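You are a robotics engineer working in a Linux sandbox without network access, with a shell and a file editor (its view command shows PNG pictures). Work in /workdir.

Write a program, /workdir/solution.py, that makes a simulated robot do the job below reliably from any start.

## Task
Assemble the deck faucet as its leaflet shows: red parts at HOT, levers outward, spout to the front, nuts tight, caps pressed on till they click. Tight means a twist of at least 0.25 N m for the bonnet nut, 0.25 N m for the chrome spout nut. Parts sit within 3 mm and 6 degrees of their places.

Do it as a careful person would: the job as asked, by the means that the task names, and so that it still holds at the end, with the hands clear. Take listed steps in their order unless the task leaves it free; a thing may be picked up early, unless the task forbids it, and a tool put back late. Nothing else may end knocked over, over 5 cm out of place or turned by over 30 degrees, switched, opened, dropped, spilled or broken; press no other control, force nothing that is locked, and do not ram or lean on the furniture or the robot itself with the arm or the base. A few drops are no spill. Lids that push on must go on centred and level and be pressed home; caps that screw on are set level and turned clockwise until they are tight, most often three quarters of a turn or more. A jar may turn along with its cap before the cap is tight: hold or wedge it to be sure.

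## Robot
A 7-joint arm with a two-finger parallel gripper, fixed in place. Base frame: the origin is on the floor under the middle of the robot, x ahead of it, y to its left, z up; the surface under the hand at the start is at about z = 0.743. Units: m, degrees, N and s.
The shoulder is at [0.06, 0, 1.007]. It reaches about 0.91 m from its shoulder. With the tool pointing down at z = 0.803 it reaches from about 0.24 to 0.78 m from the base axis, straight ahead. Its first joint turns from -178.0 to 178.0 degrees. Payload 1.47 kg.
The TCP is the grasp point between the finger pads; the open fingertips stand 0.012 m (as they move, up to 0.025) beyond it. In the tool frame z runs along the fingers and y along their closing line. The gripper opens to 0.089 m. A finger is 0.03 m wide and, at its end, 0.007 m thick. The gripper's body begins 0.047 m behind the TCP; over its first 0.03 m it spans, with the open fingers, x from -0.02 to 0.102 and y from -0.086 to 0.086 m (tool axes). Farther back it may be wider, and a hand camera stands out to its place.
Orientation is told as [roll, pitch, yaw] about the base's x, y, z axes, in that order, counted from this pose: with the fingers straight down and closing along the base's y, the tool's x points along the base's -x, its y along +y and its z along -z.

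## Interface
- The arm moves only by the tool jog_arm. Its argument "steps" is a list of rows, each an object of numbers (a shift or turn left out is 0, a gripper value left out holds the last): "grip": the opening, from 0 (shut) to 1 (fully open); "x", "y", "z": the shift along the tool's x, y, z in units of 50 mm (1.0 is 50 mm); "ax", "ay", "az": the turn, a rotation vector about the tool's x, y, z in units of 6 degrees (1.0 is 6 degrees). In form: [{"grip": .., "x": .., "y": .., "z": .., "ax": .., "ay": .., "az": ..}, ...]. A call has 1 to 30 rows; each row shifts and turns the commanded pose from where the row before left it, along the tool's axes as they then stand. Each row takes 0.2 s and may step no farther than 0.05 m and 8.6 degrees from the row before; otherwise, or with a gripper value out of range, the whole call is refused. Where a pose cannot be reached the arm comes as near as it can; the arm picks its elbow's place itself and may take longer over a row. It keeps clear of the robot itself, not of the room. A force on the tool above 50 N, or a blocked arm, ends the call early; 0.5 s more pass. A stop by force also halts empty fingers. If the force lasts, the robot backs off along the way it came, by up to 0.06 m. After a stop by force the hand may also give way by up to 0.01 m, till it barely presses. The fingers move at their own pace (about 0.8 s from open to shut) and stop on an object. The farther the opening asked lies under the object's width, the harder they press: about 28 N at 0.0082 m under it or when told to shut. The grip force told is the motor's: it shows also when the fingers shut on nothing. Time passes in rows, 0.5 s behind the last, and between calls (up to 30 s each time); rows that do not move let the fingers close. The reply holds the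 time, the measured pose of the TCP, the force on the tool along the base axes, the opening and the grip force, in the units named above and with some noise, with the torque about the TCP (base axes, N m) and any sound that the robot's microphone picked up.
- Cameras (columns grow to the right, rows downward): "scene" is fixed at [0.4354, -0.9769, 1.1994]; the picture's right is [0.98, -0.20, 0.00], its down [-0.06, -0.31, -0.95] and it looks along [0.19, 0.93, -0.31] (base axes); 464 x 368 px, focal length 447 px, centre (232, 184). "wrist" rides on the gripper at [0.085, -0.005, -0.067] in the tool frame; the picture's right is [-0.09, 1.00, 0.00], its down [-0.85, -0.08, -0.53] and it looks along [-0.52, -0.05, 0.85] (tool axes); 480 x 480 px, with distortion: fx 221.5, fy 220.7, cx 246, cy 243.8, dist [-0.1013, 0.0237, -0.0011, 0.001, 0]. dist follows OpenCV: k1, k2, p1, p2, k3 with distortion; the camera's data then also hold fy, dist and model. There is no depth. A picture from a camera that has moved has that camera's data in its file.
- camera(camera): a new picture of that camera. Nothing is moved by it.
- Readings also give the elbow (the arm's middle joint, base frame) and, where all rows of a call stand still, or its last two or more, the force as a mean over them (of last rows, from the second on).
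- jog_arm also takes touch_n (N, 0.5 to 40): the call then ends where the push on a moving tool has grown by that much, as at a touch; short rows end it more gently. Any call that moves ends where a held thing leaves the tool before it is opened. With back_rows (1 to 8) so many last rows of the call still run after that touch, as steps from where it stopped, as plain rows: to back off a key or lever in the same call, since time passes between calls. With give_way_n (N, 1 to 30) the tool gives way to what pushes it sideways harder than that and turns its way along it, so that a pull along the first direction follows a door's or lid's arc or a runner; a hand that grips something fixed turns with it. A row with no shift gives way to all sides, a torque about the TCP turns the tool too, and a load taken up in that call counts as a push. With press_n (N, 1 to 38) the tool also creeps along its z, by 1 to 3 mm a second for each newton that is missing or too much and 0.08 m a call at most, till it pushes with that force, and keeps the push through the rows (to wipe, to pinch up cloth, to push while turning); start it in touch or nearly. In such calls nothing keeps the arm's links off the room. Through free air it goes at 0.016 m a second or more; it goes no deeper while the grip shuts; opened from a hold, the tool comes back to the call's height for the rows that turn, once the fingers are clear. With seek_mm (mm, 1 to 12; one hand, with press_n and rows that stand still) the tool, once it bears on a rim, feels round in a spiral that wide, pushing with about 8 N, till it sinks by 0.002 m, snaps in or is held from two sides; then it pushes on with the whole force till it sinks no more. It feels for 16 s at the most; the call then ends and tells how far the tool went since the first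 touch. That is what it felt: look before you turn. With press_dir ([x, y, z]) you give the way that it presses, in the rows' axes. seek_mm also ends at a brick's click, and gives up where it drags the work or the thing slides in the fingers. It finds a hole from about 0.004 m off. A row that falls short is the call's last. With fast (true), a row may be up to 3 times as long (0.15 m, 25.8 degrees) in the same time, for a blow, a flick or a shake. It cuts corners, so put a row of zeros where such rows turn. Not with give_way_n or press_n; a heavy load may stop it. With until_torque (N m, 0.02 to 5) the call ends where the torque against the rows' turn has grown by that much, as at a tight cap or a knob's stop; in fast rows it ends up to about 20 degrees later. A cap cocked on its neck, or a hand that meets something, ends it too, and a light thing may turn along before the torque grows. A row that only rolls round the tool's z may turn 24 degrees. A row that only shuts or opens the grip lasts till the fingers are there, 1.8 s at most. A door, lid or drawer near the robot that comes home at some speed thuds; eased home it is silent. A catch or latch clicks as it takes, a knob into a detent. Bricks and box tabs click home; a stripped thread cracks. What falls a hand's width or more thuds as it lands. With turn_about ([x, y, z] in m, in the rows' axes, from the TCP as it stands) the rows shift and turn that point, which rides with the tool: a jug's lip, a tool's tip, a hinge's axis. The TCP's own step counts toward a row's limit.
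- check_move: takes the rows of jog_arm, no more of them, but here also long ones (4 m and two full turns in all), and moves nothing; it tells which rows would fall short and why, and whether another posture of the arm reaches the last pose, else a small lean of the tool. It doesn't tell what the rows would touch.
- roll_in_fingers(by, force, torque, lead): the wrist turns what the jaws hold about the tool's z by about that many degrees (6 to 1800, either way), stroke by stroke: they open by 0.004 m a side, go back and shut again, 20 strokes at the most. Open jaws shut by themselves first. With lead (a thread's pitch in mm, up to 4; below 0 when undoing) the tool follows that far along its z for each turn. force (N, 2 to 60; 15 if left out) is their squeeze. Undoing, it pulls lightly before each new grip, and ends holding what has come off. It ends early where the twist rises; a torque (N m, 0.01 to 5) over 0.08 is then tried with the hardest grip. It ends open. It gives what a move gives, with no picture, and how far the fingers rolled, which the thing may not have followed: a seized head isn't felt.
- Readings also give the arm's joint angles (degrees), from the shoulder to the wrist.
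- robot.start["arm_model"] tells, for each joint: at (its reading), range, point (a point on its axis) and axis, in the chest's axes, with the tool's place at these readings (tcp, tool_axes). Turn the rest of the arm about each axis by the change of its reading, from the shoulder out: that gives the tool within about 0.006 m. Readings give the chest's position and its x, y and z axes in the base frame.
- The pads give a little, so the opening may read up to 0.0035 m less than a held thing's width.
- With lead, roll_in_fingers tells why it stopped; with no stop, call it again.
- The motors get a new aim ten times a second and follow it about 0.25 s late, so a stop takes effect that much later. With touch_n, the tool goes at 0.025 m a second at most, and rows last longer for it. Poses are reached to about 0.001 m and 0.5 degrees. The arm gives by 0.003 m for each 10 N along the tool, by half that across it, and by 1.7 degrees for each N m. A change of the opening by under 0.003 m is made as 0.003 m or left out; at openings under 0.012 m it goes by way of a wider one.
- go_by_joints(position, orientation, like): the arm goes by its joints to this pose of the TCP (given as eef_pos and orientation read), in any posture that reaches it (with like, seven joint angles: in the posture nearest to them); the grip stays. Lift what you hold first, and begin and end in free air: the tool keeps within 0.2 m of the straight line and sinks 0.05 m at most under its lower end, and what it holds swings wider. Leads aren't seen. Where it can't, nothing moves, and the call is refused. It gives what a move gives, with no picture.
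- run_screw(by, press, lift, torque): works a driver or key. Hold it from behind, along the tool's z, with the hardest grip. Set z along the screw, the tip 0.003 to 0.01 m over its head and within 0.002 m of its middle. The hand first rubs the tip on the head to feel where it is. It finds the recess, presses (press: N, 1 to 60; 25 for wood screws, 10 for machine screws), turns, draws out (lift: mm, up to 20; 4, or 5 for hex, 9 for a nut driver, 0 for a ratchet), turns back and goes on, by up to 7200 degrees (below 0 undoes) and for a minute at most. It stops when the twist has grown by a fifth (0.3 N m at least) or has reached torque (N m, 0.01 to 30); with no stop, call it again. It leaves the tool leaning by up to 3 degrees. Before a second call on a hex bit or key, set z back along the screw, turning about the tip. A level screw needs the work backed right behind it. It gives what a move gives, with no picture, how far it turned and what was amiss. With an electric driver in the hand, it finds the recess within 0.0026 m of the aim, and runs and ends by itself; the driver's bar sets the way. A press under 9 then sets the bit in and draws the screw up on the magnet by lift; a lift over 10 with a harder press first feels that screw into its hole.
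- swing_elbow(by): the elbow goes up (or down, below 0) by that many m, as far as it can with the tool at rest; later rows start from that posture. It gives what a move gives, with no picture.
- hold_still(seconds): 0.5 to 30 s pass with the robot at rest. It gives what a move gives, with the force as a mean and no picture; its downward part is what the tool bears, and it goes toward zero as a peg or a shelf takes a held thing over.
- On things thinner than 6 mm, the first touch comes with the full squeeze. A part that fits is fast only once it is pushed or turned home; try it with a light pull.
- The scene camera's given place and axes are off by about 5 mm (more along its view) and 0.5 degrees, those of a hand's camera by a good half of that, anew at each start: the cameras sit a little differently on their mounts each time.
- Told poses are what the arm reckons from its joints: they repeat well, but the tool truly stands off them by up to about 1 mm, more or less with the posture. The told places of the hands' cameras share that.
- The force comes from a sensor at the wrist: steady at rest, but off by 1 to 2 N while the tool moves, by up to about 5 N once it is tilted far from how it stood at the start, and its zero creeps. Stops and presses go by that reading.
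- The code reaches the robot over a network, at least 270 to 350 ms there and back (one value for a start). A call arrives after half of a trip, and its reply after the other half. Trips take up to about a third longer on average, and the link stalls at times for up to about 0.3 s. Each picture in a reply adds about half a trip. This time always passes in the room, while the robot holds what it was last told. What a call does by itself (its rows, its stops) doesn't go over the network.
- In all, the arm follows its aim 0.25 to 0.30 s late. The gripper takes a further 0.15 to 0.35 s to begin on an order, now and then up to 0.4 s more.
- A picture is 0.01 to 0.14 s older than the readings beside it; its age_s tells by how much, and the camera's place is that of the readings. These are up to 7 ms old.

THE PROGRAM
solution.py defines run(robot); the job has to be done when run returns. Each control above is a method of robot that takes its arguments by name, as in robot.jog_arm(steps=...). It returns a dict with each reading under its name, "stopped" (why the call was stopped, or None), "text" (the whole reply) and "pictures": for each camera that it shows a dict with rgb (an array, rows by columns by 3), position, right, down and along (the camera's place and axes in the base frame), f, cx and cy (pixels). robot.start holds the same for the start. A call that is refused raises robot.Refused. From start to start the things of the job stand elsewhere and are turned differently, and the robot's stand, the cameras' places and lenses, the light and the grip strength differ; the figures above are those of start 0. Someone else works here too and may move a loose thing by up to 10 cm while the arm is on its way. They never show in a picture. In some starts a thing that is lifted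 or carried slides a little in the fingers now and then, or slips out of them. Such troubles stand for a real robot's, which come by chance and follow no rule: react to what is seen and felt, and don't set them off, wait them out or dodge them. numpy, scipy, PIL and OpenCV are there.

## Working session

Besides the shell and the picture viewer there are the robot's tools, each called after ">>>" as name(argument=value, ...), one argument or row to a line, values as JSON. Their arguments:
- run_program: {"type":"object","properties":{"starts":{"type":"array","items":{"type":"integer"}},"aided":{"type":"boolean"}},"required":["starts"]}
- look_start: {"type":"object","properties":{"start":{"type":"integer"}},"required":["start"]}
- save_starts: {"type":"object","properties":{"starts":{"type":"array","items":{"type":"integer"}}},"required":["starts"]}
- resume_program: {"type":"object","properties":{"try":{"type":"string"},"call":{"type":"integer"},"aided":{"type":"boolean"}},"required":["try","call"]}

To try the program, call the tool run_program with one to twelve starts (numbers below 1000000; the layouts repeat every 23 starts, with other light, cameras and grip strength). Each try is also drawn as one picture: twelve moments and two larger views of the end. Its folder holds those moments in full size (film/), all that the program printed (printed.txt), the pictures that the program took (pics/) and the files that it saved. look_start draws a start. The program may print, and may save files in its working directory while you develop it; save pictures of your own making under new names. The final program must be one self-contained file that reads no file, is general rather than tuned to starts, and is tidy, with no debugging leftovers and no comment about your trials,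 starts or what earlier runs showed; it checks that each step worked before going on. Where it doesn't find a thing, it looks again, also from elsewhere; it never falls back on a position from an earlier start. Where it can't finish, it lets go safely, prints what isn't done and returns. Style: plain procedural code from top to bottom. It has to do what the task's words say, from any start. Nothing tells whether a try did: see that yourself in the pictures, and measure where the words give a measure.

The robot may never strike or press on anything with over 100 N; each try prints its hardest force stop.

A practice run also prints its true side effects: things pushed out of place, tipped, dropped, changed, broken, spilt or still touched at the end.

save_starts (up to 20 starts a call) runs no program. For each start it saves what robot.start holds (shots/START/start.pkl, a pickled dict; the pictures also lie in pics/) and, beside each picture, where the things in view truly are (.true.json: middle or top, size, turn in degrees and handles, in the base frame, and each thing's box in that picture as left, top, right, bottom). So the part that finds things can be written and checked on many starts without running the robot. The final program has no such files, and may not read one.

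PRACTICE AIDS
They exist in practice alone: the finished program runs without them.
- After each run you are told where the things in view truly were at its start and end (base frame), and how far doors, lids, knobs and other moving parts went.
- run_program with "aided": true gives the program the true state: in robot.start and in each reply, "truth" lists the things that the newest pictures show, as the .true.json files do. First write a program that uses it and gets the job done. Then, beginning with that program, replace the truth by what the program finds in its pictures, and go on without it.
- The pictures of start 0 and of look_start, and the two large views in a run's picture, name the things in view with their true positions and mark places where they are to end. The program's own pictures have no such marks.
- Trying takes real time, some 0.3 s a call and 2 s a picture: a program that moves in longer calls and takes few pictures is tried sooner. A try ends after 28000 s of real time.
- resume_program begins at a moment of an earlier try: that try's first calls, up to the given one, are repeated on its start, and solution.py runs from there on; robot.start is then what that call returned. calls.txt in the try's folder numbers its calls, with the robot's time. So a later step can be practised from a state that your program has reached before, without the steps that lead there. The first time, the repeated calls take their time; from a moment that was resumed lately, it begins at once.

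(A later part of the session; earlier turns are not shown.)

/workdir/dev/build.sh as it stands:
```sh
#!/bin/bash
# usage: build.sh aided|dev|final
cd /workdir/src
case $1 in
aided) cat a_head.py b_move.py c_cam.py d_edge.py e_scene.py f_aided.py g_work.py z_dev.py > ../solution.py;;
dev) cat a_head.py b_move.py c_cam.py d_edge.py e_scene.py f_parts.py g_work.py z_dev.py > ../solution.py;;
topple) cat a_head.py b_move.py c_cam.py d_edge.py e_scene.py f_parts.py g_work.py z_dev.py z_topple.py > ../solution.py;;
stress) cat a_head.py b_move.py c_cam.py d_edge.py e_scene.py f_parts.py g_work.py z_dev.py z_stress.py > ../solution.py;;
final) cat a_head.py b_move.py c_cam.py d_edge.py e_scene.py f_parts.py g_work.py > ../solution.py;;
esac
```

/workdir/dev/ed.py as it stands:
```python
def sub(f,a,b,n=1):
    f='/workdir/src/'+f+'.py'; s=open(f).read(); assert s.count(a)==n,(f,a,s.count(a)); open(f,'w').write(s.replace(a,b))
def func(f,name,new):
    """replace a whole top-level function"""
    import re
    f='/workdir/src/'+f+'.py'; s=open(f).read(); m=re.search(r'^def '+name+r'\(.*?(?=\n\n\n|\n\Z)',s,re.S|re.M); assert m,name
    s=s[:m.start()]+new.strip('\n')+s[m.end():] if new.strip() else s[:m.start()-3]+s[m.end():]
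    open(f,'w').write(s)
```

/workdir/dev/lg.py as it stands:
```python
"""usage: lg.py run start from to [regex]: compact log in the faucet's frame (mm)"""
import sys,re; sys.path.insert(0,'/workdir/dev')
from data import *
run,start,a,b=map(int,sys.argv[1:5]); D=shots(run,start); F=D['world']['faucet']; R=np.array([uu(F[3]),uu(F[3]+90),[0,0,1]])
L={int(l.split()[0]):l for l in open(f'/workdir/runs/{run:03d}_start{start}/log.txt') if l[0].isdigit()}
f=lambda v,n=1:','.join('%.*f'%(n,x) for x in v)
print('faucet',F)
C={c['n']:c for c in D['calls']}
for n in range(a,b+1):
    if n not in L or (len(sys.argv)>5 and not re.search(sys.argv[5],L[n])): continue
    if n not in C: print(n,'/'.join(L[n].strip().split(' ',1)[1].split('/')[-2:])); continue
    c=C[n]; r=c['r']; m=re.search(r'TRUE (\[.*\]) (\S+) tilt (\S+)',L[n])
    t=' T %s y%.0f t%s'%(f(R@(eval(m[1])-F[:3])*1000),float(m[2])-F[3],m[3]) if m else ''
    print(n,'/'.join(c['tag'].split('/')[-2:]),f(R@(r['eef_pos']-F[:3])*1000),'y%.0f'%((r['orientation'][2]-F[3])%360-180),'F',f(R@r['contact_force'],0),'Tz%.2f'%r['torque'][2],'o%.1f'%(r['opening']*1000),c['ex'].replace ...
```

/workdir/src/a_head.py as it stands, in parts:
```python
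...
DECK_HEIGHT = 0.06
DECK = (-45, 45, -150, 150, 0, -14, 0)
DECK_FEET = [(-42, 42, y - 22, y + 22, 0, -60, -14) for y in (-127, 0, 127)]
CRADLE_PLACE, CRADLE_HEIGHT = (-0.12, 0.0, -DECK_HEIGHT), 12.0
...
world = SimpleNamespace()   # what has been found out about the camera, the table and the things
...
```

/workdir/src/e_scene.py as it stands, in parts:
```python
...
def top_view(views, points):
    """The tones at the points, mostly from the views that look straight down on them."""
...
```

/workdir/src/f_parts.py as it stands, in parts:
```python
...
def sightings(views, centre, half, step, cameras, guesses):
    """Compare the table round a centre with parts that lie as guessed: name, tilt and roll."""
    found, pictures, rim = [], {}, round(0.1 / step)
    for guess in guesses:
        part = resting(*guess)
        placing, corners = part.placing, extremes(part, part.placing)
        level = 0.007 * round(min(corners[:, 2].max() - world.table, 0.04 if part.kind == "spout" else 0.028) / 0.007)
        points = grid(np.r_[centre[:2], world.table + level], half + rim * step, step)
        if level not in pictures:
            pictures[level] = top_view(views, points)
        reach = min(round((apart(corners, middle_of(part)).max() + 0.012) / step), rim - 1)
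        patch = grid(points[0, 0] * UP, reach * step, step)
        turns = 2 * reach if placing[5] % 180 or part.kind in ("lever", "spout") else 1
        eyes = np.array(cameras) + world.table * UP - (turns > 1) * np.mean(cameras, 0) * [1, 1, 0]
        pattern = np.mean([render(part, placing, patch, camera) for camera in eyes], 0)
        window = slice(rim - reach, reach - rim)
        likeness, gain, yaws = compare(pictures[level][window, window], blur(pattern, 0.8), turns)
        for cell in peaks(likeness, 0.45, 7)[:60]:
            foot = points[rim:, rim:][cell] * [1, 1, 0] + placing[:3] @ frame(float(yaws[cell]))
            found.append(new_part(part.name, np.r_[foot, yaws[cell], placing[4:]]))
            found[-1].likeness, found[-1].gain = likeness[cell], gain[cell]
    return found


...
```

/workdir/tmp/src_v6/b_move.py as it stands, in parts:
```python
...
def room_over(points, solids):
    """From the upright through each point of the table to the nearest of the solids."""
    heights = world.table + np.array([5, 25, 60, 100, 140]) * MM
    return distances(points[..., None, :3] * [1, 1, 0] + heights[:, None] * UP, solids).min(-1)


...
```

View /workdir/tmp/s.png

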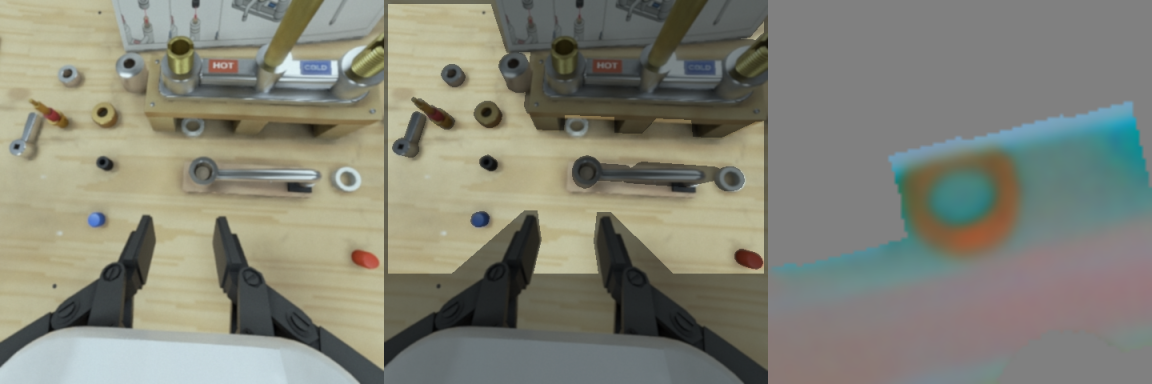

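```bash
cd /workdir; cat > tmp/e.py <<'EOF'
exec(open('dev/ed.py').read())
sub('a_head','0, -14, 0)','0, -16, 0)'); sub('a_head','-60, -14)','-60, -16)')
sub('f_parts','''            pictures[level] = top_view(views, points)
''','''            pictures[level] = top_view(views, points)
            deck_shade = np.interp(room_over(points, world.fixed[1:2]), (0.005, 0.028), (0.2, 0))
            pictures[level][..., 0] += deck_shade * pictures[level][..., 3]
''')
EOF
python3 tmp/e.py; python3 dev/resume.py 31 52 0 0 ring
```

```text
(no output)
```

>>> resume_program(
  try="031_start52",
  call=77,
  aided=true,
)

```text
start 52: the program ran to its end; ended at 767 s after 223 calls; force stops 0; side effects: none; picture: runs/042_start52/film.png
truly, at the start (base frame, m): rubber valve seat middle [0.516, 0.264, 0.741], turned -83.0 degrees; red valve cartridge middle [0.567, 0.37, 0.76], turned -61.0 degrees; chrome valve cover middle [0.676, 0.269, 0.749], turned -62.0 degrees; faucet lever middle [0.53, 0.417, 0.741], turned 6.0 degrees; white bearing ring middle [0.595, 0.123, 0.737], turned -76.0 degrees; rubber valve seat middle [0.621, -0.214, 0.741], turned -64.0 degrees; blue valve cartridge middle [0.705, -0.155, 0.76], turned -108.0 degrees; chrome valve cover middle [0.878, -0.163, 0.749], turned -84.0 degrees; faucet lever middle [0.767, -0.33, 0.741], turned -10.0 degrees; white bearing ring middle [0.591, -0.099, 0.737], turned -60.0 degrees; swing spout middle [0.549, 0.048, 0.769], turned 13.0 degrees; bonnet nut middle [0.595, 0.295, 0.741], turned -87.0 degrees; red index button middle [0.484, -0.136, 0.739], turned -92.0 degrees; bonnet nut middle [0.73, -0.215, 0.741], turned -91.0 degrees; blue index button middle [0.43, 0.248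, 0.739], turned -117.0 degrees; chrome spout nut middle [0.653, 0.389, 0.739], turned -69.0 degrees
truly, at the end (base frame, m): rubber valve seat middle [0.516, 0.264, 0.741], turned -83.0 degrees; red valve cartridge middle [0.567, 0.37, 0.76], turned -61.0 degrees; chrome valve cover middle [0.676, 0.269, 0.749], turned -62.0 degrees; faucet lever middle [0.53, 0.417, 0.741], turned 6.0 degrees; white bearing ring middle [0.613, 0.147, 0.737], turned -74.0 degrees; rubber valve seat middle [0.621, -0.214, 0.741], turned -64.0 degrees; blue valve cartridge middle [0.705, -0.155, 0.76], turned -108.0 degrees; chrome valve cover middle [0.878, -0.163, 0.749], turned -84.0 degrees; faucet lever middle [0.767, -0.33, 0.741], turned -10.0 degrees; white bearing ring middle [0.591, -0.099, 0.737], turned -60.0 degrees; swing spout middle [0.549, 0.048, 0.769], turned 13.0 degrees; bonnet nut middle [0.595, 0.295, 0.741], turned -87.0 degrees; red index button middle [0.484, -0.136, 0.739], turned -92.0 degrees; bonnet nut middle [0.73, -0.215, 0.741], turned -91.0 degrees; blue index button middle [0.43, 0.248, 0.739], turned -117.0 degrees; chrome spout nut middle [0.653, 0.389, 0.739], turned -69.0 degrees
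57 the hand cannot get at the ring.
84 the hand cannot get at the ring.
111 the hand cannot get at the ring.
138 the hand cannot get at the ring.
165 the hand cannot get at the ring.
192 the hand cannot get at the ring.
219 the hand cannot get at the ring.
219 Stopped: it failed too often. Not done: seat at HOT, seat at COLD, red
```

```bash
cd /workdir; python3 dev/lg.py 42 52 0 300 'close_on|drag_out' | cut -c1-160 | head -30; grep 'guess ring' runs/042_start52/log.txt | cut -c1-140
```

```text
faucet [ 0.6663  0.0724  0.7932 12.5458  0.      0.      1.0123]
  guess ring 0.92 [ 0.591 -0.098] -> ring r0 m1.93 l0.91 q0.84 e53 [-0. -1.] | spout nut r0 m1.36 l0.74 q0.53 e22 [-0. -1.]
  guess ring 0.71 [0.611 0.147] -> ring r0 m1.61 l0.74 q0.55 e21 [ 1. -0.]
  guess ring 0.74 [0.612 0.147] -> ring r0 m1.62 l0.77 q0.50 e17 [0. 0.]
  guess ring 0.70 [0.611 0.147] -> ring r0 m1.62 l0.76 q0.51 e18 [ 1. -0.]
  guess ring 0.76 [0.612 0.147] -> ring r0 m1.63 l0.77 q0.52 e18 [-0. -0.]
  guess ring 0.72 [0.611 0.147] -> ring r0 m1.67 l0.79 q0.55 e20 [ 1. -0.] | ring r0 m0.65 l0.46 q0.18 e-4 [13. 24.]
  guess ring 0.79 [0.612 0.147] -> ring r0 m1.62 l0.76 q0.52 e18 [-0. -0.]
  guess ring 0.72 [0.614 0.147] -> ring r0 m1.66 l0.79 q0.53 e19 [-1. -0.] | ring r0 m0.65 l0.46 q0.19 e-4 [ 9. 25.]
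  guess ring 0.79 [0.613 0.147] -> ring r0 m1.62 l0.77 q0.51 e17 [-0.  0.]
  guess ring 0.71 [0.614 0.147] -> ring r0 m1.65 l0.78 q0.54 e20 [-1. -0.]
  guess ring 0.78 [0.613 0.147] -> ring r0 m1.64 l0.80 q0.48 e15 [-0. -0.] | ring r0 m0.64 l0.45 q0.17 e-5 [10. 25.]
  guess ring 0.69 [0.611 0.147] -> ring r0 m1.66 l0.79 q0.53 e20 [ 1. -0.] | ring r0 m0.62 l0.46 q0.14 e-7 [11. 25.]
  guess ring 0.79 [0.612 0.147] -> ring r0 m1.62 l0.77 q0.49 e16 [-0. -1.] | ring r0 m0.63 l0.45 q0.16 e-6 [14. 24.]
  guess ring 0.70 [0.611 0.147] -> ring r0 m1.64 l0.78 q0.54 e20 [ 1. -1.]
  guess ring 0.78 [0.612 0.147] -> ring r0 m1.63 l0.79 q0.49 e16 [ 0. -0.]
```

```bash
cd /workdir && wc -l src/* && cat dev/build.sh && cat dev/resume.py && ls runs | tail -8
```

```text
  165 src/a_head.py
  239 src/b_move.py
  120 src/c_cam.py
   64 src/d_edge.py
  121 src/e_scene.py
   34 src/f_aided.py
  300 src/f_parts.py
  503 src/g_work.py
   56 src/z_dev.py
   28 src/z_stress.py
   22 src/z_topple.py
 1652 total
#!/bin/bash
# usage: build.sh aided|dev|final
cd /workdir/src
case $1 in
aided) cat a_head.py b_move.py c_cam.py d_edge.py e_scene.py f_aided.py g_work.py z_dev.py > ../solution.py;;
dev) cat a_head.py b_move.py c_cam.py d_edge.py e_scene.py f_parts.py g_work.py z_dev.py > ../solution.py;;
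topple) cat a_head.py b_move.py c_cam.py d_edge.py e_scene.py f_parts.py g_work.py z_dev.py z_topple.py > ../solution.py;;
stress) cat a_head.py b_move.py c_cam.py d_edge.py e_scene.py f_parts.py g_work.py z_dev.py z_stress.py > ../solution.py;;
final) cat a_head.py b_move.py c_cam.py d_edge.py e_scene.py f_parts.py g_work.py > ../solution.py;;
esac
"""resume.py run start done [stop]: dev build that goes on from an earlier try's knowledge"""
import sys,os,base64; sys.path.insert(0,'/workdir/dev')
from data import *
run,start,done=map(int,sys.argv[1:4]); stop=int(sys.argv[4]) if len(sys.argv)>4 else 17
W=shots(run,start)['world']
K={k:W[k] for k in ('faucet','mount','table','wood','paper','upset','clutter_corner')}; K['fixed']=W['fixed'][:7]; K['clutter']=np.packbits(W['clutter']>0.5,axis=1); n=W['clutter'].shape[1]
os.system('/workdir/dev/build.sh dev')
open('/workdir/solution.py','a').write('''
import base64
K=pickle.loads(base64.b64decode(%r)); K['clutter']=np.float32(np.unpackbits(K['clutter'],axis=1)[:,:%d])
ALL=list(STEPS)
def take_stock():
    vars(world).update(K); world.fixed=[(K['fixed'][0][0],DECK)]+K['fixed'][1:]+[(K['fixed'][0][0],f) for f in DECK_FEET]; world.stocked=True; world.done=%d
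    cr=np.r_[world.faucet[:3]+CRADLE_PLACE@frame(world.faucet[3]),world.faucet[3:]]; world.cradle=[(cr,b) for b in CRADLE]
    world.fixed+=solids_of(new_part(s[0],seat_of(*s)) for s in STEPS[:world.done])
    arm.pose=make_pose(arm.at,bearing(arm.axes[:,1])+90,np.degrees(np.arctan2(arm.axes[2,0],-arm.axes[2,2]))); back_off()
def bring_within_reach(): pass
_fit=fit
def fit(*step):
    if STEPS.index(step)>=%d: raise Stuck('end of test')
    if STEPS.index(step)>=world.done: _fit(*step)
'''%(base64.b64encode(pickle.dumps(K)),n,done,stop))
if len(sys.argv)>5: open('/workdir/solution.py','a').write('''
_missing=missing
def missing(): return [n for n in _missing() if n not in %r]
def bring_within_reach():
    world.upset={%r}
    for k in range(%d):
        persist(fetch,%r,world.faucet); print('HELD'); set_aside()
    raise Stuck('end of test')
'''%(sys.argv[6:],sys.argv[5],1,sys.argv[5]))
036_start75
037_start68
038_start64
039_start76
039_start77
040_start52
041_start52
042_start52
```

```bash
cd /workdir && sed -n 1,520p src/g_work.py
```

```text
# ---------------------------------------------------------------- taking and setting down

def opening_for(part):
    return min(sized(part.width) + (0.02 if part.width < 18 else 0.012), FULL_OPENING)


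def grasp_pose(part, yaw, lean, aside):
    """Upright, the pads stand aside from the part's middle as told; leaning, their lower corners take it."""
    point = placed(part.grip, part.placing) - 0.005 * part.toppled * UP
    corner = np.array([-0.015 * np.sign(lean), 0, fingertip(sized(part.width))])
    aside -= np.sign(lean) * np.interp(abs(lean), (0, 20, 45), (0.015, 0.005, 0))
    return make_pose(point + aside * heading(yaw) - tool_axes([0, 0, 0, yaw, lean]) @ corner, yaw, lean)


def grasp_yaws(part, lean, aside):
    """The yaws at which the jaws fit the part, each with what it costs. Jaws that stand askew turn it square."""
    own = part.placing[3]
    skews = (0, -12, 12, -24, 24) if lean or aside else (0,)
    if part.toppled and (part.placing[5] != 180 or part.bars):
        return [(own + turn + skew, abs(skew) / 8) for turn in (-90, 90) for skew in skews
                if not (skew and part.kind == "lever")]
    if part.kind == "cartridge":
        return [(own + turn + skew, abs(skew) / 8) for turn in (0, 90, 180, 270) for skew in skews]
    if part.kind == "spout":
        return [(own + turn, 0) for turn in (0, 180)
                if abs(wrap(world.faucet[3] + 180 + turn - azimuth(world.faucet))) < 150]
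    if part.kind == "lever":
        # Fingers that lean far only reach the hub's middle, so an arm that points away is not in their way.
        return [(own + turn + skew, abs(skew) / 20) for turn in (0, 180) for skew in range(-60, 61, 10)
                if abs(skew) <= 20 or lean > 40 and (turn == 0 or abs(skew) <= 30)]
    return [(world.faucet[3] + turn, 0) for turn in range(0, 360, 5)]


def plan_grasp(part, styles, solids, least_room):
    """The cheapest grasp that is in reach and clear all the way down, as yaw, lean and aside; or None."""
    best, found = np.inf, None
    for lean, aside in styles:
        for yaw, cost in grasp_yaws(part, lean, aside):
            pose = grasp_pose(part, yaw, lean, aside)
            spare = min(spare_reach(pose), spare_reach(raised(pose, 0.04)))
            twist = abs(pose[3] - azimuth(pose))
            cost += twist / 90 + abs(lean) / 15 + abs(aside) / 0.008 + max(0, 0.018 - spare) / 0.004
            cost += 2 * sum(apart(pose, old) < 0.02 and abs(wrap(yaw - old[3], 180)) < 40 for old in world.bad_grasps)
            if twist > 160 or spare < (0.005 if lean else 0.01) or cost > best:
                continue
            way_down = [within_reach(raised(pose, z), 0.004) for z in (0, 0.015, 0.03, 0.06, 0.09, 0.12, 0.16)]
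            room = clearances(way_down, opening_for(part), solids).min()
            cost += max(0, 0.012 - room) / 0.003 + max(0, 0.004 - room) / 0.0005
            if room > least_room and cost < best:
                best, found = cost, (yaw, lean, aside)
    return found


def close_on(part):
    """Tells whether the jaws have found the part."""
    set_grip(0)
    if not -3.5 * MM < arm.opening - sized(part.width) < 2.5 * MM:
        set_grip(opening_for(part))
        return False
    offset = frame(arm.pose[3]) @ (part.placing[:3] - arm.at)
    offset[1] -= frame(arm.pose[3])[1] @ (placed(part.grip, part.placing) - arm.at)
    arm.held, arm.hold = part, np.r_[offset, wrap(part.placing[3] - arm.pose[3]), part.placing[4:]]
    if part.kind in ("cartridge", "spout") or part.toppled:
        arm.hold[3] = 90 * round(arm.hold[3] / 90)
    forget(part)
    return True


def ways_out(part, solids):
    """Straight shifts that take a part past nothing into more room, the best first."""
    edges, ways = extremes(part, part.placing)[::3], []
    for way in heading(world.faucet[3] + np.arange(0, 360, 10)):
        shifts = np.arange(0, 0.2, 0.01)[:, None] * way
        caught = (distances(edges + shifts[:, None], solids) < MM).mean(1)
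        free = np.cumprod(np.diff(caught, prepend=1) < 0.01) > 0
        worths = room_over(middle_of(part) + shifts, solids).clip(0, 0.06) - 0.15 * shifts @ way
        best = worths[free].argmax()
        ways += [(worths[best], shifts[best])] * int(best > 0)
    return [shift for _, shift in sorted(ways, key=lambda way: -way[0])]


def drag_out(part):
    """Lay the shut fingertips on a part that the open hand cannot get at, and slide it into the open."""
    solids, edges = solids_but(part), extremes(part, part.placing)
    tops = edges[edges[:, 2] > edges[:, 2].max() - 1.5 * MM]
    tops = [tops.mean(0), tops[room_over(tops, solids).argmax()]]
    starts = [make_pose(top + aside * heading(yaw) + fingertip(0) * UP, yaw)
              for top in tops for aside in (0, -10, 10) for yaw in world.faucet[3] + np.arange(0, 360, 30)]
    starts = [pose for pose in starts if abs(pose[3] - azimuth(pose)) < 140 and spare_reach(pose) > 0.01]
    for shift in ways_out(part, solids)[:8]:
        for start in starts:
            end = start + np.r_[shift, 0, 0]
            poses = [*np.linspace(start, end, 8)] + [raised(pose, z) for pose in (start, end) for z in (0.03, 0.06, 0.1)]
            if spare_reach(end) > 0.01 and clearances(poses, 0, solids).min() > 1.5 * MM:
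                set_grip(0)
                travel(raised(start, 0.02))
                feel_towards(raised(start, -0.003), 1.5 * MM)
                jog(rows_to(raised(end, arm.pose[2] - end[2]), 0.007), press_n=5)
                move(raised(arm.pose, 0.02))
                return


def take(part):
    """Grip and lift a part that has just been inspected. Tells whether the grasp is a plain one."""
    solids = solids_but(part)
    grasp = plan_grasp(part, PLAIN_GRASP, solids, 0.004) or plan_grasp(part, PLAIN_GRASP + ODD_GRASPS, solids, -0.002)
    if grasp is None or sum(apart(old, middle_of(part)) < 0.035 for old in world.bad_grasps) == 2:
        world.bad_grasps = []
        drag_out(part)
        forget(part)
        raise Failed(f"the hand cannot get at the {part.name}")
    rise = extremes(part, part.placing)[:, 2].max() - placed(part.grip, part.placing)[2] + 0.012 + 0.005 * part.toppled
    travel(raised(grasp_pose(part, *grasp), rise), opening_for(part))
    confirm(part)
    pose = grasp_pose(part, *grasp)
    move(raised(pose, rise - 0.008))
    blocked = feel_towards(pose, 3 * MM) and arm.at[2] > pose[2] + 2.5 * MM
    if blocked or not close_on(part):
        world.bad_grasps.append(pose)
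        raise Failed(f"the fingers {'met something over' if blocked else 'did not close on'} the {part.name}")
    move(raised(pose, rise) + np.r_[from_under_deck(part), 0, 0])
    return grasp[1:] in PLAIN_GRASP


def let_go(part):
    arm.held = None
    part.placing = held_placing(np.r_[arm.at, arm.pose[3:]])
    set_grip(opening_for(part))
    move(raised(arm.pose, extremes(part, part.placing)[:, 2].max() - placed(part.grip, part.placing)[2] + 0.015))


def free_spots(solids, distances_out):
    """Bare places on the table, the near and roomy ones first."""
    spots = np.array([polar(azimuth(world.faucet) + turn, distance, world.table)
                      for turn in range(-72, 73, 3) for distance in distances_out])
    room = room_over(spots, solids)
    usable = (room > 0.038) & (clutter_at(spots, 0.032) < 0.06) & (apart(spots, world.faucet) < 0.56)
    costs = apart(spots, arm.pose) + 0.5 * apart(spots, world.faucet) + 6 * (0.09 - room).clip(0)
    return spots[usable][np.argsort(costs[usable])]


def set_aside():
    """Put the held part on a free patch of the table where it can be taken upright, or else back where it lay."""
    part, solids = arm.held, solids_but() + finished_faucet()
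    under = held_placing(arm.pose)[2] - extremes(part, held_placing(arm.pose))[:, 2].min()
    for spot in [*free_spots(solids, np.arange(0.4, 0.67, 0.02)), np.r_[part.origin[:2], world.table]]:
        pose = holding_pose(spot + under * UP, arm.pose[3] + azimuth(spot) - azimuth(arm.pose), arm.pose[4])
        room = clearances([raised(pose, z) for z in (0, 0.04, 0.08, 0.12)], opening_for(part), solids, True).min()
        if room > 0.012 and plan_grasp(new_part(part.name, held_placing(pose)), PLAIN_GRASP, solids, 0.009):
            break
    travel(raised(pose, 0.015))
    feel_towards(raised(pose, -0.03), 1.5 * MM)
    world.loose.append(part)
    let_go(part)
    part.placing[2] = world.table + under


def swing_pose(part, middle, lean):
    """A pose in which the pads reach just past the middle of a part, and their lower corners clear the table."""
    c, s, _ = heading(abs(lean) + 1e-3)
    depth = min(0.004, sized(part.radius) / 5)
    from_corner = np.clip((middle[2] - world.table - 0.0017 - depth * c) / s, 0.002, 0.015)
    return pose_holding(middle, [np.sign(lean) * (from_corner - 0.015), 0, fingertip(sized(part.width)) - depth], lean)


def pose_holding(point, in_tool, lean):
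    """The pose, leaning outward or inward, that has this point at this place in the tool's axes."""
    return make_pose(point - tool_axes([0, 0, 0, azimuth(point), lean]) @ in_tool, azimuth(point), lean)


def lay_down(part):
    feel_towards(raised(arm.pose, -0.06), 1.5 * MM)
    arm.held = None
    move(raised(arm.pose, 0.5 * MM))
    set_grip(sized(part.width) + 0.005)


def tip_over(part, middle, first, last):
    """Grip the part between the fingers at the first lean, and lay it down at the last."""
    jog([row for lean in np.linspace(arm.pose[4], first, 16) for row in rows_to(swing_pose(part, middle, lean))])
    set_grip(0)
    if arm.opening > sized(part.width) / 2:
        in_tool = (middle - arm.at) @ arm.axes
        poses = [pose_holding(middle + 0.025 * UP, in_tool, lean) for lean in np.linspace(first, last, 18)]
        jog([row for pose in poses for row in rows_to(pose, 0.012)])
        lay_down(part)


def stand_up():
    """Lay the toppled part in a roomy place and tip it upright, by a quarter turn with each swing of the hand."""
    part, solids, roll = arm.held, solids_but(), arm.held.placing[5]
    rolls = (180, 90) if roll == 180 else (roll,)
    heights = [placed(part.grip, resting(part.name, 0, each).placing)[2] for each in rolls]
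    for spot in free_spots(solids, (0.45, 0.48, 0.51, 0.54)):
        poses = [raised(swing_pose(part, np.r_[spot[:2], heights[0]], lean), z)
                 for lean in np.linspace(*SWING, 8) for z in (0, 0.04)]
        if clearances(poses, opening_for(part), solids).min() > 0.008:
            break
    else:
        raise Stuck(f"there is no room to stand the {part.name} up")
    either_way = roll == 180 or part.kind == "seat"
    first, last = SWING if either_way or roll * arm.hold[3] < 0 else SWING[::-1]
    travel(raised(swing_pose(part, np.r_[spot[:2], heights[0]], 0), 0.015))
    lay_down(part)
    for height in heights:
        tip_over(part, np.r_[spot[:2], height], first, np.clip(last, first - abs(rolls[-1]), first + abs(rolls[-1])))
        if arm.opening < sized(part.width) / 2:
            break
    set_grip(opening_for(part) + 0.01)
    move(raised(arm.pose, 0.06))
    world.loose.append(new_part(part.name, np.r_[spot[:2], world.table, world.faucet[3:]]))


def back_off():
    """After a mishap: rise slowly till the hand is clear of the faucet, and put down what it holds."""
    near = distances(arm.at, world.fixed[:3]) < 0.07
    clear = max(arm.pose[2], world.table + (0.23 if near else 0.1))
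    jog([row for pose in leg(arm.pose, raised(arm.pose, clear - arm.pose[2])) for row in rows_to(pose, 0.01)])
    if arm.held:
        set_aside()


def persist(action, *arguments):
    """Do something, trying again after each mishap."""
    for attempt in range(7):
        try:
            if attempt:
                back_off()
            return action(*arguments)
        except Failed as mishap:
            print(f"Trying again: {mishap}.")
    raise Stuck("it failed too often")


def feel_lever(part):
    """A lever looks much the same upside down, but then its arm is nearly level with the top of its hub."""
    upright = np.r_[part.placing[:2], world.table, part.placing[3], 0, 0, part.placing[6]]
    tops = placed([(32, 0, 10), (0, 0, part.height)], upright) + fingertip(0) * UP
    for turn in (90, 270, 0, 180):
        poses = [make_pose(top, upright[3] + turn) for top in tops]
        way_down = [raised(pose, z) for pose in poses for z in (0, 0.04, 0.08, 0.12)]
        reached = abs(poses[0][3] - azimuth(poses[0])) < 150 and min(map(spare_reach, way_down[1::4])) > 0.005
        if reached and clearances(way_down, 0, solids_but(part)).min() > 0.004:
            break
    else:
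        return part
    set_grip(0)
    excess = []
    for pose in poses:
        travel(raised(pose, 0.02))
        feel_towards(raised(pose, -0.004), MM)
        excess.append(arm.at[2] - pose[2])
        move(raised(pose, 0.03))
    DEBUG2("lever felt", part.placing[5], np.array(excess) / MM)
    lying = resting("lever", *(TOPPLED["lever"][-1] if excess[0] - excess[1] > 2.4 * MM else (0, 0))).placing
    forget(part)
    world.loose.append(new_part("lever", np.r_[upright[:2], lying[2], upright[3], lying[4:]]))
    fit_sighting(world.loose[-1], part.view)
    return world.loose[-1]


def look_again(part):
    untwist(40)
    found = inspect(part)
    if found is None or found.name != part.name:
        raise Failed(f"the {part.name} is not where it was")
    if found.name == "lever" and found.name in world.upset and found.placing[5] % 180 == 0:
        return feel_lever(found)
    return found


def bring_within_reach():
    """While the faucet is still bare, move the parts that an upright hand could not take later."""
    find_missing()
    for part in sorted(world.loose, key=lambda part: apart(part.placing, arm.shoulder)):
        if part.kind != "spout" and not plan_grasp(part, PLAIN_GRASP, solids_but(part) + finished_faucet(), 0.006):
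            take(look_again(part))
            set_aside()


def fetch(name, seat):
    """Take up the nearest such part so that it can be fitted."""
    for _ in range(7):
        find_missing()
        part = min((part for part in world.loose if part.name == name), key=lambda part: apart(part.placing, seat))
        if not take(look_again(part)):
            set_aside()
        elif arm.held.toppled:
            stand_up()
        else:
            return arm.held
    raise Stuck(f"the {name} cannot be taken upright")


# ---------------------------------------------------------------- fitting the parts

def seat_of(name, site, foot):
    turn = {"lever": np.sign(SITES[site]) * 90, "spout": 180}.get(name, 0)
    return np.r_[placed((0, SITES[site], foot), world.faucet), world.faucet[3] + turn, world.faucet[4:]]


def finished_faucet():
    return solids_of(new_part(step[0], seat_of(*step)) for step in STEPS)


def solids_beside(seat):
    return [(placing, block) for placing, block in solids_but()
            if block[1] or apart(placed((0, block[2], 0), placing), seat) > 0.01]


def press(*forces):
    """Press down with these forces in turn, till something has clicked, and ease off."""
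    # Under load the arm gives outward; pressing a little inward keeps the push upright.
    way = -UP - 0.28 * heading(azimuth(arm.pose))
    way = (way @ arm.aim_axes / np.linalg.norm(way)).tolist()
    for force in forces:
        jog([STILL] * 9, press_n=force, press_dir=way)
        if arm.clicked:
            break
    jog([STILL] * 7, press_n=1, press_dir=way)


def lower_onto(z, beyond, slack=HOME):
    """Lower the hand to a height, pushing and feeling round where the held part sticks. Tells whether it got there."""
    for remedy in ({}, {"press_n": 9}, {"press_n": 8, "seek_mm": 3}, {"press_n": 9}, {"press_n": 8, "seek_mm": 4}):
        if remedy:
            jog([STILL] * 6, **remedy)
        feel_towards(raised(arm.pose, z - beyond - arm.pose[2]))
        DEBUG2(arm.held.name, remedy, 'short %.1f' % ((arm.at[2] - z) / MM))
        if arm.at[2] < z + slack:
            return True
    return False


def key_in(z):
    """A cartridge's lugs are in line with one pair of its stem's flats: turn it till they sink into their slots."""
    square = arm.pose[3]
    for turn in (0, 90, 95, 85, 5, -5):
        before = arm.pose[3]
        if turn_hand(before - square - turn, 6, 0.13)[1]:
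            turn_hand(arm.pose[3] - before, 6, 1.0)
            press(14)
            return lower_onto(z, 3 * MM, 2 * HOME)
        press(9)
        DEBUG2('key', turn, 'short %.1f' % ((arm.at[2] - z) / MM))
        if arm.at[2] < z + 2.5 * MM:
            return True
    return False


def take_back(part, above, z):
    """What slips out over its site may fall onto it: grip there."""
    travel(raised(above, 0.01), opening_for(part))
    feel_towards(raised(above, z - above[2]))
    set_grip(0)
    if arm.opening > sized(part.width) - 3.5 * MM:
        arm.held = part
    else:
        set_grip(opening_for(part))


def set_on(part, site, seat):
    top = SOCKET_TOP if part.kind in ("seat", "cartridge") else POST_TOP if site == "the post" else STEM_TOP
    top = world.faucet[2] + sized(top)
    # The fingers cannot follow a seat into its socket or a ring to the post's foot: these slide the last bit.
    depth = {"seat": sized(part.grip[2]) - MM, "ring": 0.058}.get(part.kind, np.inf)
    z, beyond = max(seat[2], top - depth) - arm.hold[2], 3 * MM * (seat[2] > top - depth)
    yaw = azimuth(seat) + wrap(seat[3] - azimuth(seat), 180)
    if part.kind in ("lever", "spout"):
        yaw = seat[3] - arm.hold[3]
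    above = holding_pose(np.r_[seat[:2], top + 0.012], yaw)
    try:
        travel(above)
        move(raised(above, -0.005))
        if part.kind == "cartridge":
            home = lower_onto(z, beyond, sized(LUGS + 2)) and key_in(z)
        else:
            home = lower_onto(z, beyond) or part.kind in THREADS and arm.at[2] < z + 2 * HOME
        if not home:
            jog(rows_to(above, 0.01) + [STILL])
            raise Failed(f"the {part.name} did not go home at {site}")
        if part.kind == "spout":   # feeling round may have swung it
            jog(rows_to(raised(above, arm.pose[2] - above[2])) + [STILL])
    except Failed:
        if not arm.held and apart(arm.pose, above) < 0.04:
            take_back(part, above, z)
        raise


def seen_in_place(part):
    """Look straight down on a site: a black seat hides the socket's brass, a white ring the grey plate."""
    over = np.r_[part.placing[:2], world.faucet[2] + sized(POST_TOP + 130)]
    view = look_from(camera_pose_over(over, azimuth(over)), FULL_OPENING)
    top = placed(circle(part.radius - 2.5, part.height)[:, 0], part.placing)
    brightness, _, yellowness = median_tones([view], top) - world.paper
    DEBUG2('tones', part.name, brightness, yellowness)
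    return yellowness < 0.15 and (part.kind == "seat" or brightness > -0.3)


def turn_hand(angle, row_angle, torque):
    """Turn clockwise up to a torque. Gives how far it went and whether it met that torque."""
    count = max(int(np.ceil(abs(angle) / row_angle)), 1)
    first = arm.pose[3]
    rows_to(arm.pose - [0, 0, 0, angle, 0])
    stopped = jog([{"az": float(angle / count / 6)}] * count + [STILL], until_torque=torque)
    return first - arm.pose[3], "torque" in str(stopped)


def screw_down(part, seat):
    """Turn the nut stroke by stroke. Tells whether it ran down its thread and got tight."""
    pitch, length = (sized(value) for value in THREADS[part.kind])
    opening = sized(part.width) + 0.008
    top = np.r_[seat[:2], arm.at[2]]
    yaws = azimuth(seat) + np.arange(-160, 161, 10)
    clear = clearances([np.r_[top - length * UP, yaw, 0] for yaw in yaws], opening, solids_beside(seat)) > 0.006
    span = max(np.split(yaws, np.flatnonzero(~clear)), key=len)[1:]
    arm.held, turned = None, 0
    while len(span) > 3 and pitch * turned / 360 < 2 * length:
        angle, snug = turn_hand(arm.pose[3] - span[0], 20, 0.15)
        turned += angle
        if snug:
            angle, tight = turn_hand(min(40, arm.pose[3] - span[0] + 8), 3, TIGHT)
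            turned += angle
            if tight:
                return pitch * turned / 360 > 0.4 * length
        set_grip(opening)
        turn_hand(arm.pose[3] - span[-1], 23, 1.0)
        jog(rows_to(np.r_[top - min(pitch * turned / 360, length) * UP, span[-1], 0]) + [STILL])
        set_grip(0)
    return False


def press_home(part):
    """Press on the part's top with shut fingers. Tells whether it has clicked."""
    pose = make_pose(placed((0, 0, part.height), part.placing) + fingertip(0) * UP, arm.pose[3])
    set_grip(0)
    for _ in range(3):
        feel_towards(raised(pose, 0.004), 4 * MM)
        feel_towards(raised(pose, -0.005), MM)
        press(15, 27, 38)
        trust_reading()
        jog(rows_to(raised(pose, 0.015)) + [STILL])
        if arm.clicked:
            break
    return arm.clicked


def fit(name, site, foot):
    seat = seat_of(name, site, foot)
    fitted, slides_in = new_part(name, seat), name in ("seat", "ring") and foot < SOCKET_TOP
    if not (slides_in and name in missing() and seen_in_place(fitted)):
        part = fetch(name, seat)
        arm.clicked = False
        set_on(part, site, seat)
        tight = part.kind not in THREADS or screw_down(part, seat)
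        let_go(part)
        if not tight:
            raise Stuck(f"the {name} did not screw down tight")
        if part.kind in ("button", "cap") and not press_home(fitted):
            raise Stuck(f"the {name} did not click")
        if slides_in and not seen_in_place(fitted):
            raise Failed(f"the {name} is not seen at {site}")
    world.fixed += solids_of([fitted])
    world.done += 1


def take_stock():
    views = survey()
    measure_faucet()
    map_table(views)
    inspect(cradled_spout())
    search(views)
    find_missing()
    map_table(views)
    world.stocked = True


def withdraw():
    back_off()
    travel(lookout(azimuth(arm.pose), 0.5, 0), FULL_OPENING)


def run(robot):
    arm.robot, arm.held, arm.clicked = robot, None, False
    note(robot.start)
    arm.aim, arm.aim_axes = arm.at, arm.axes
    arm.shoulder = np.add(robot.start["chest position"], robot.start["arm_model"]["point"][0])
    arm.camera = (robot.start["pictures"]["wrist"]["position"] - arm.at) @ arm.axes
    world.mount, world.table, world.stocked = np.zeros(6), TABLE_ROUGHLY, False
    world.fixed, world.cradle, world.loose, world.bad_grasps, world.upset, world.done = [], [], [], [], set(), 0
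    try:
        persist(take_stock)
        persist(bring_within_reach)
        for step in STEPS:
            persist(fit, *step)
    except (Stuck, robot.Refused) as trouble:
        print(f"Stopped: {trouble}. Not done:", ", ".join(f"{name} at {site}" for name, site, _ in STEPS[world.done:]))
    try:
        persist(withdraw)
    except (Stuck, robot.Refused) as trouble:
        print(f"The hand could not be withdrawn: {trouble}.")
```

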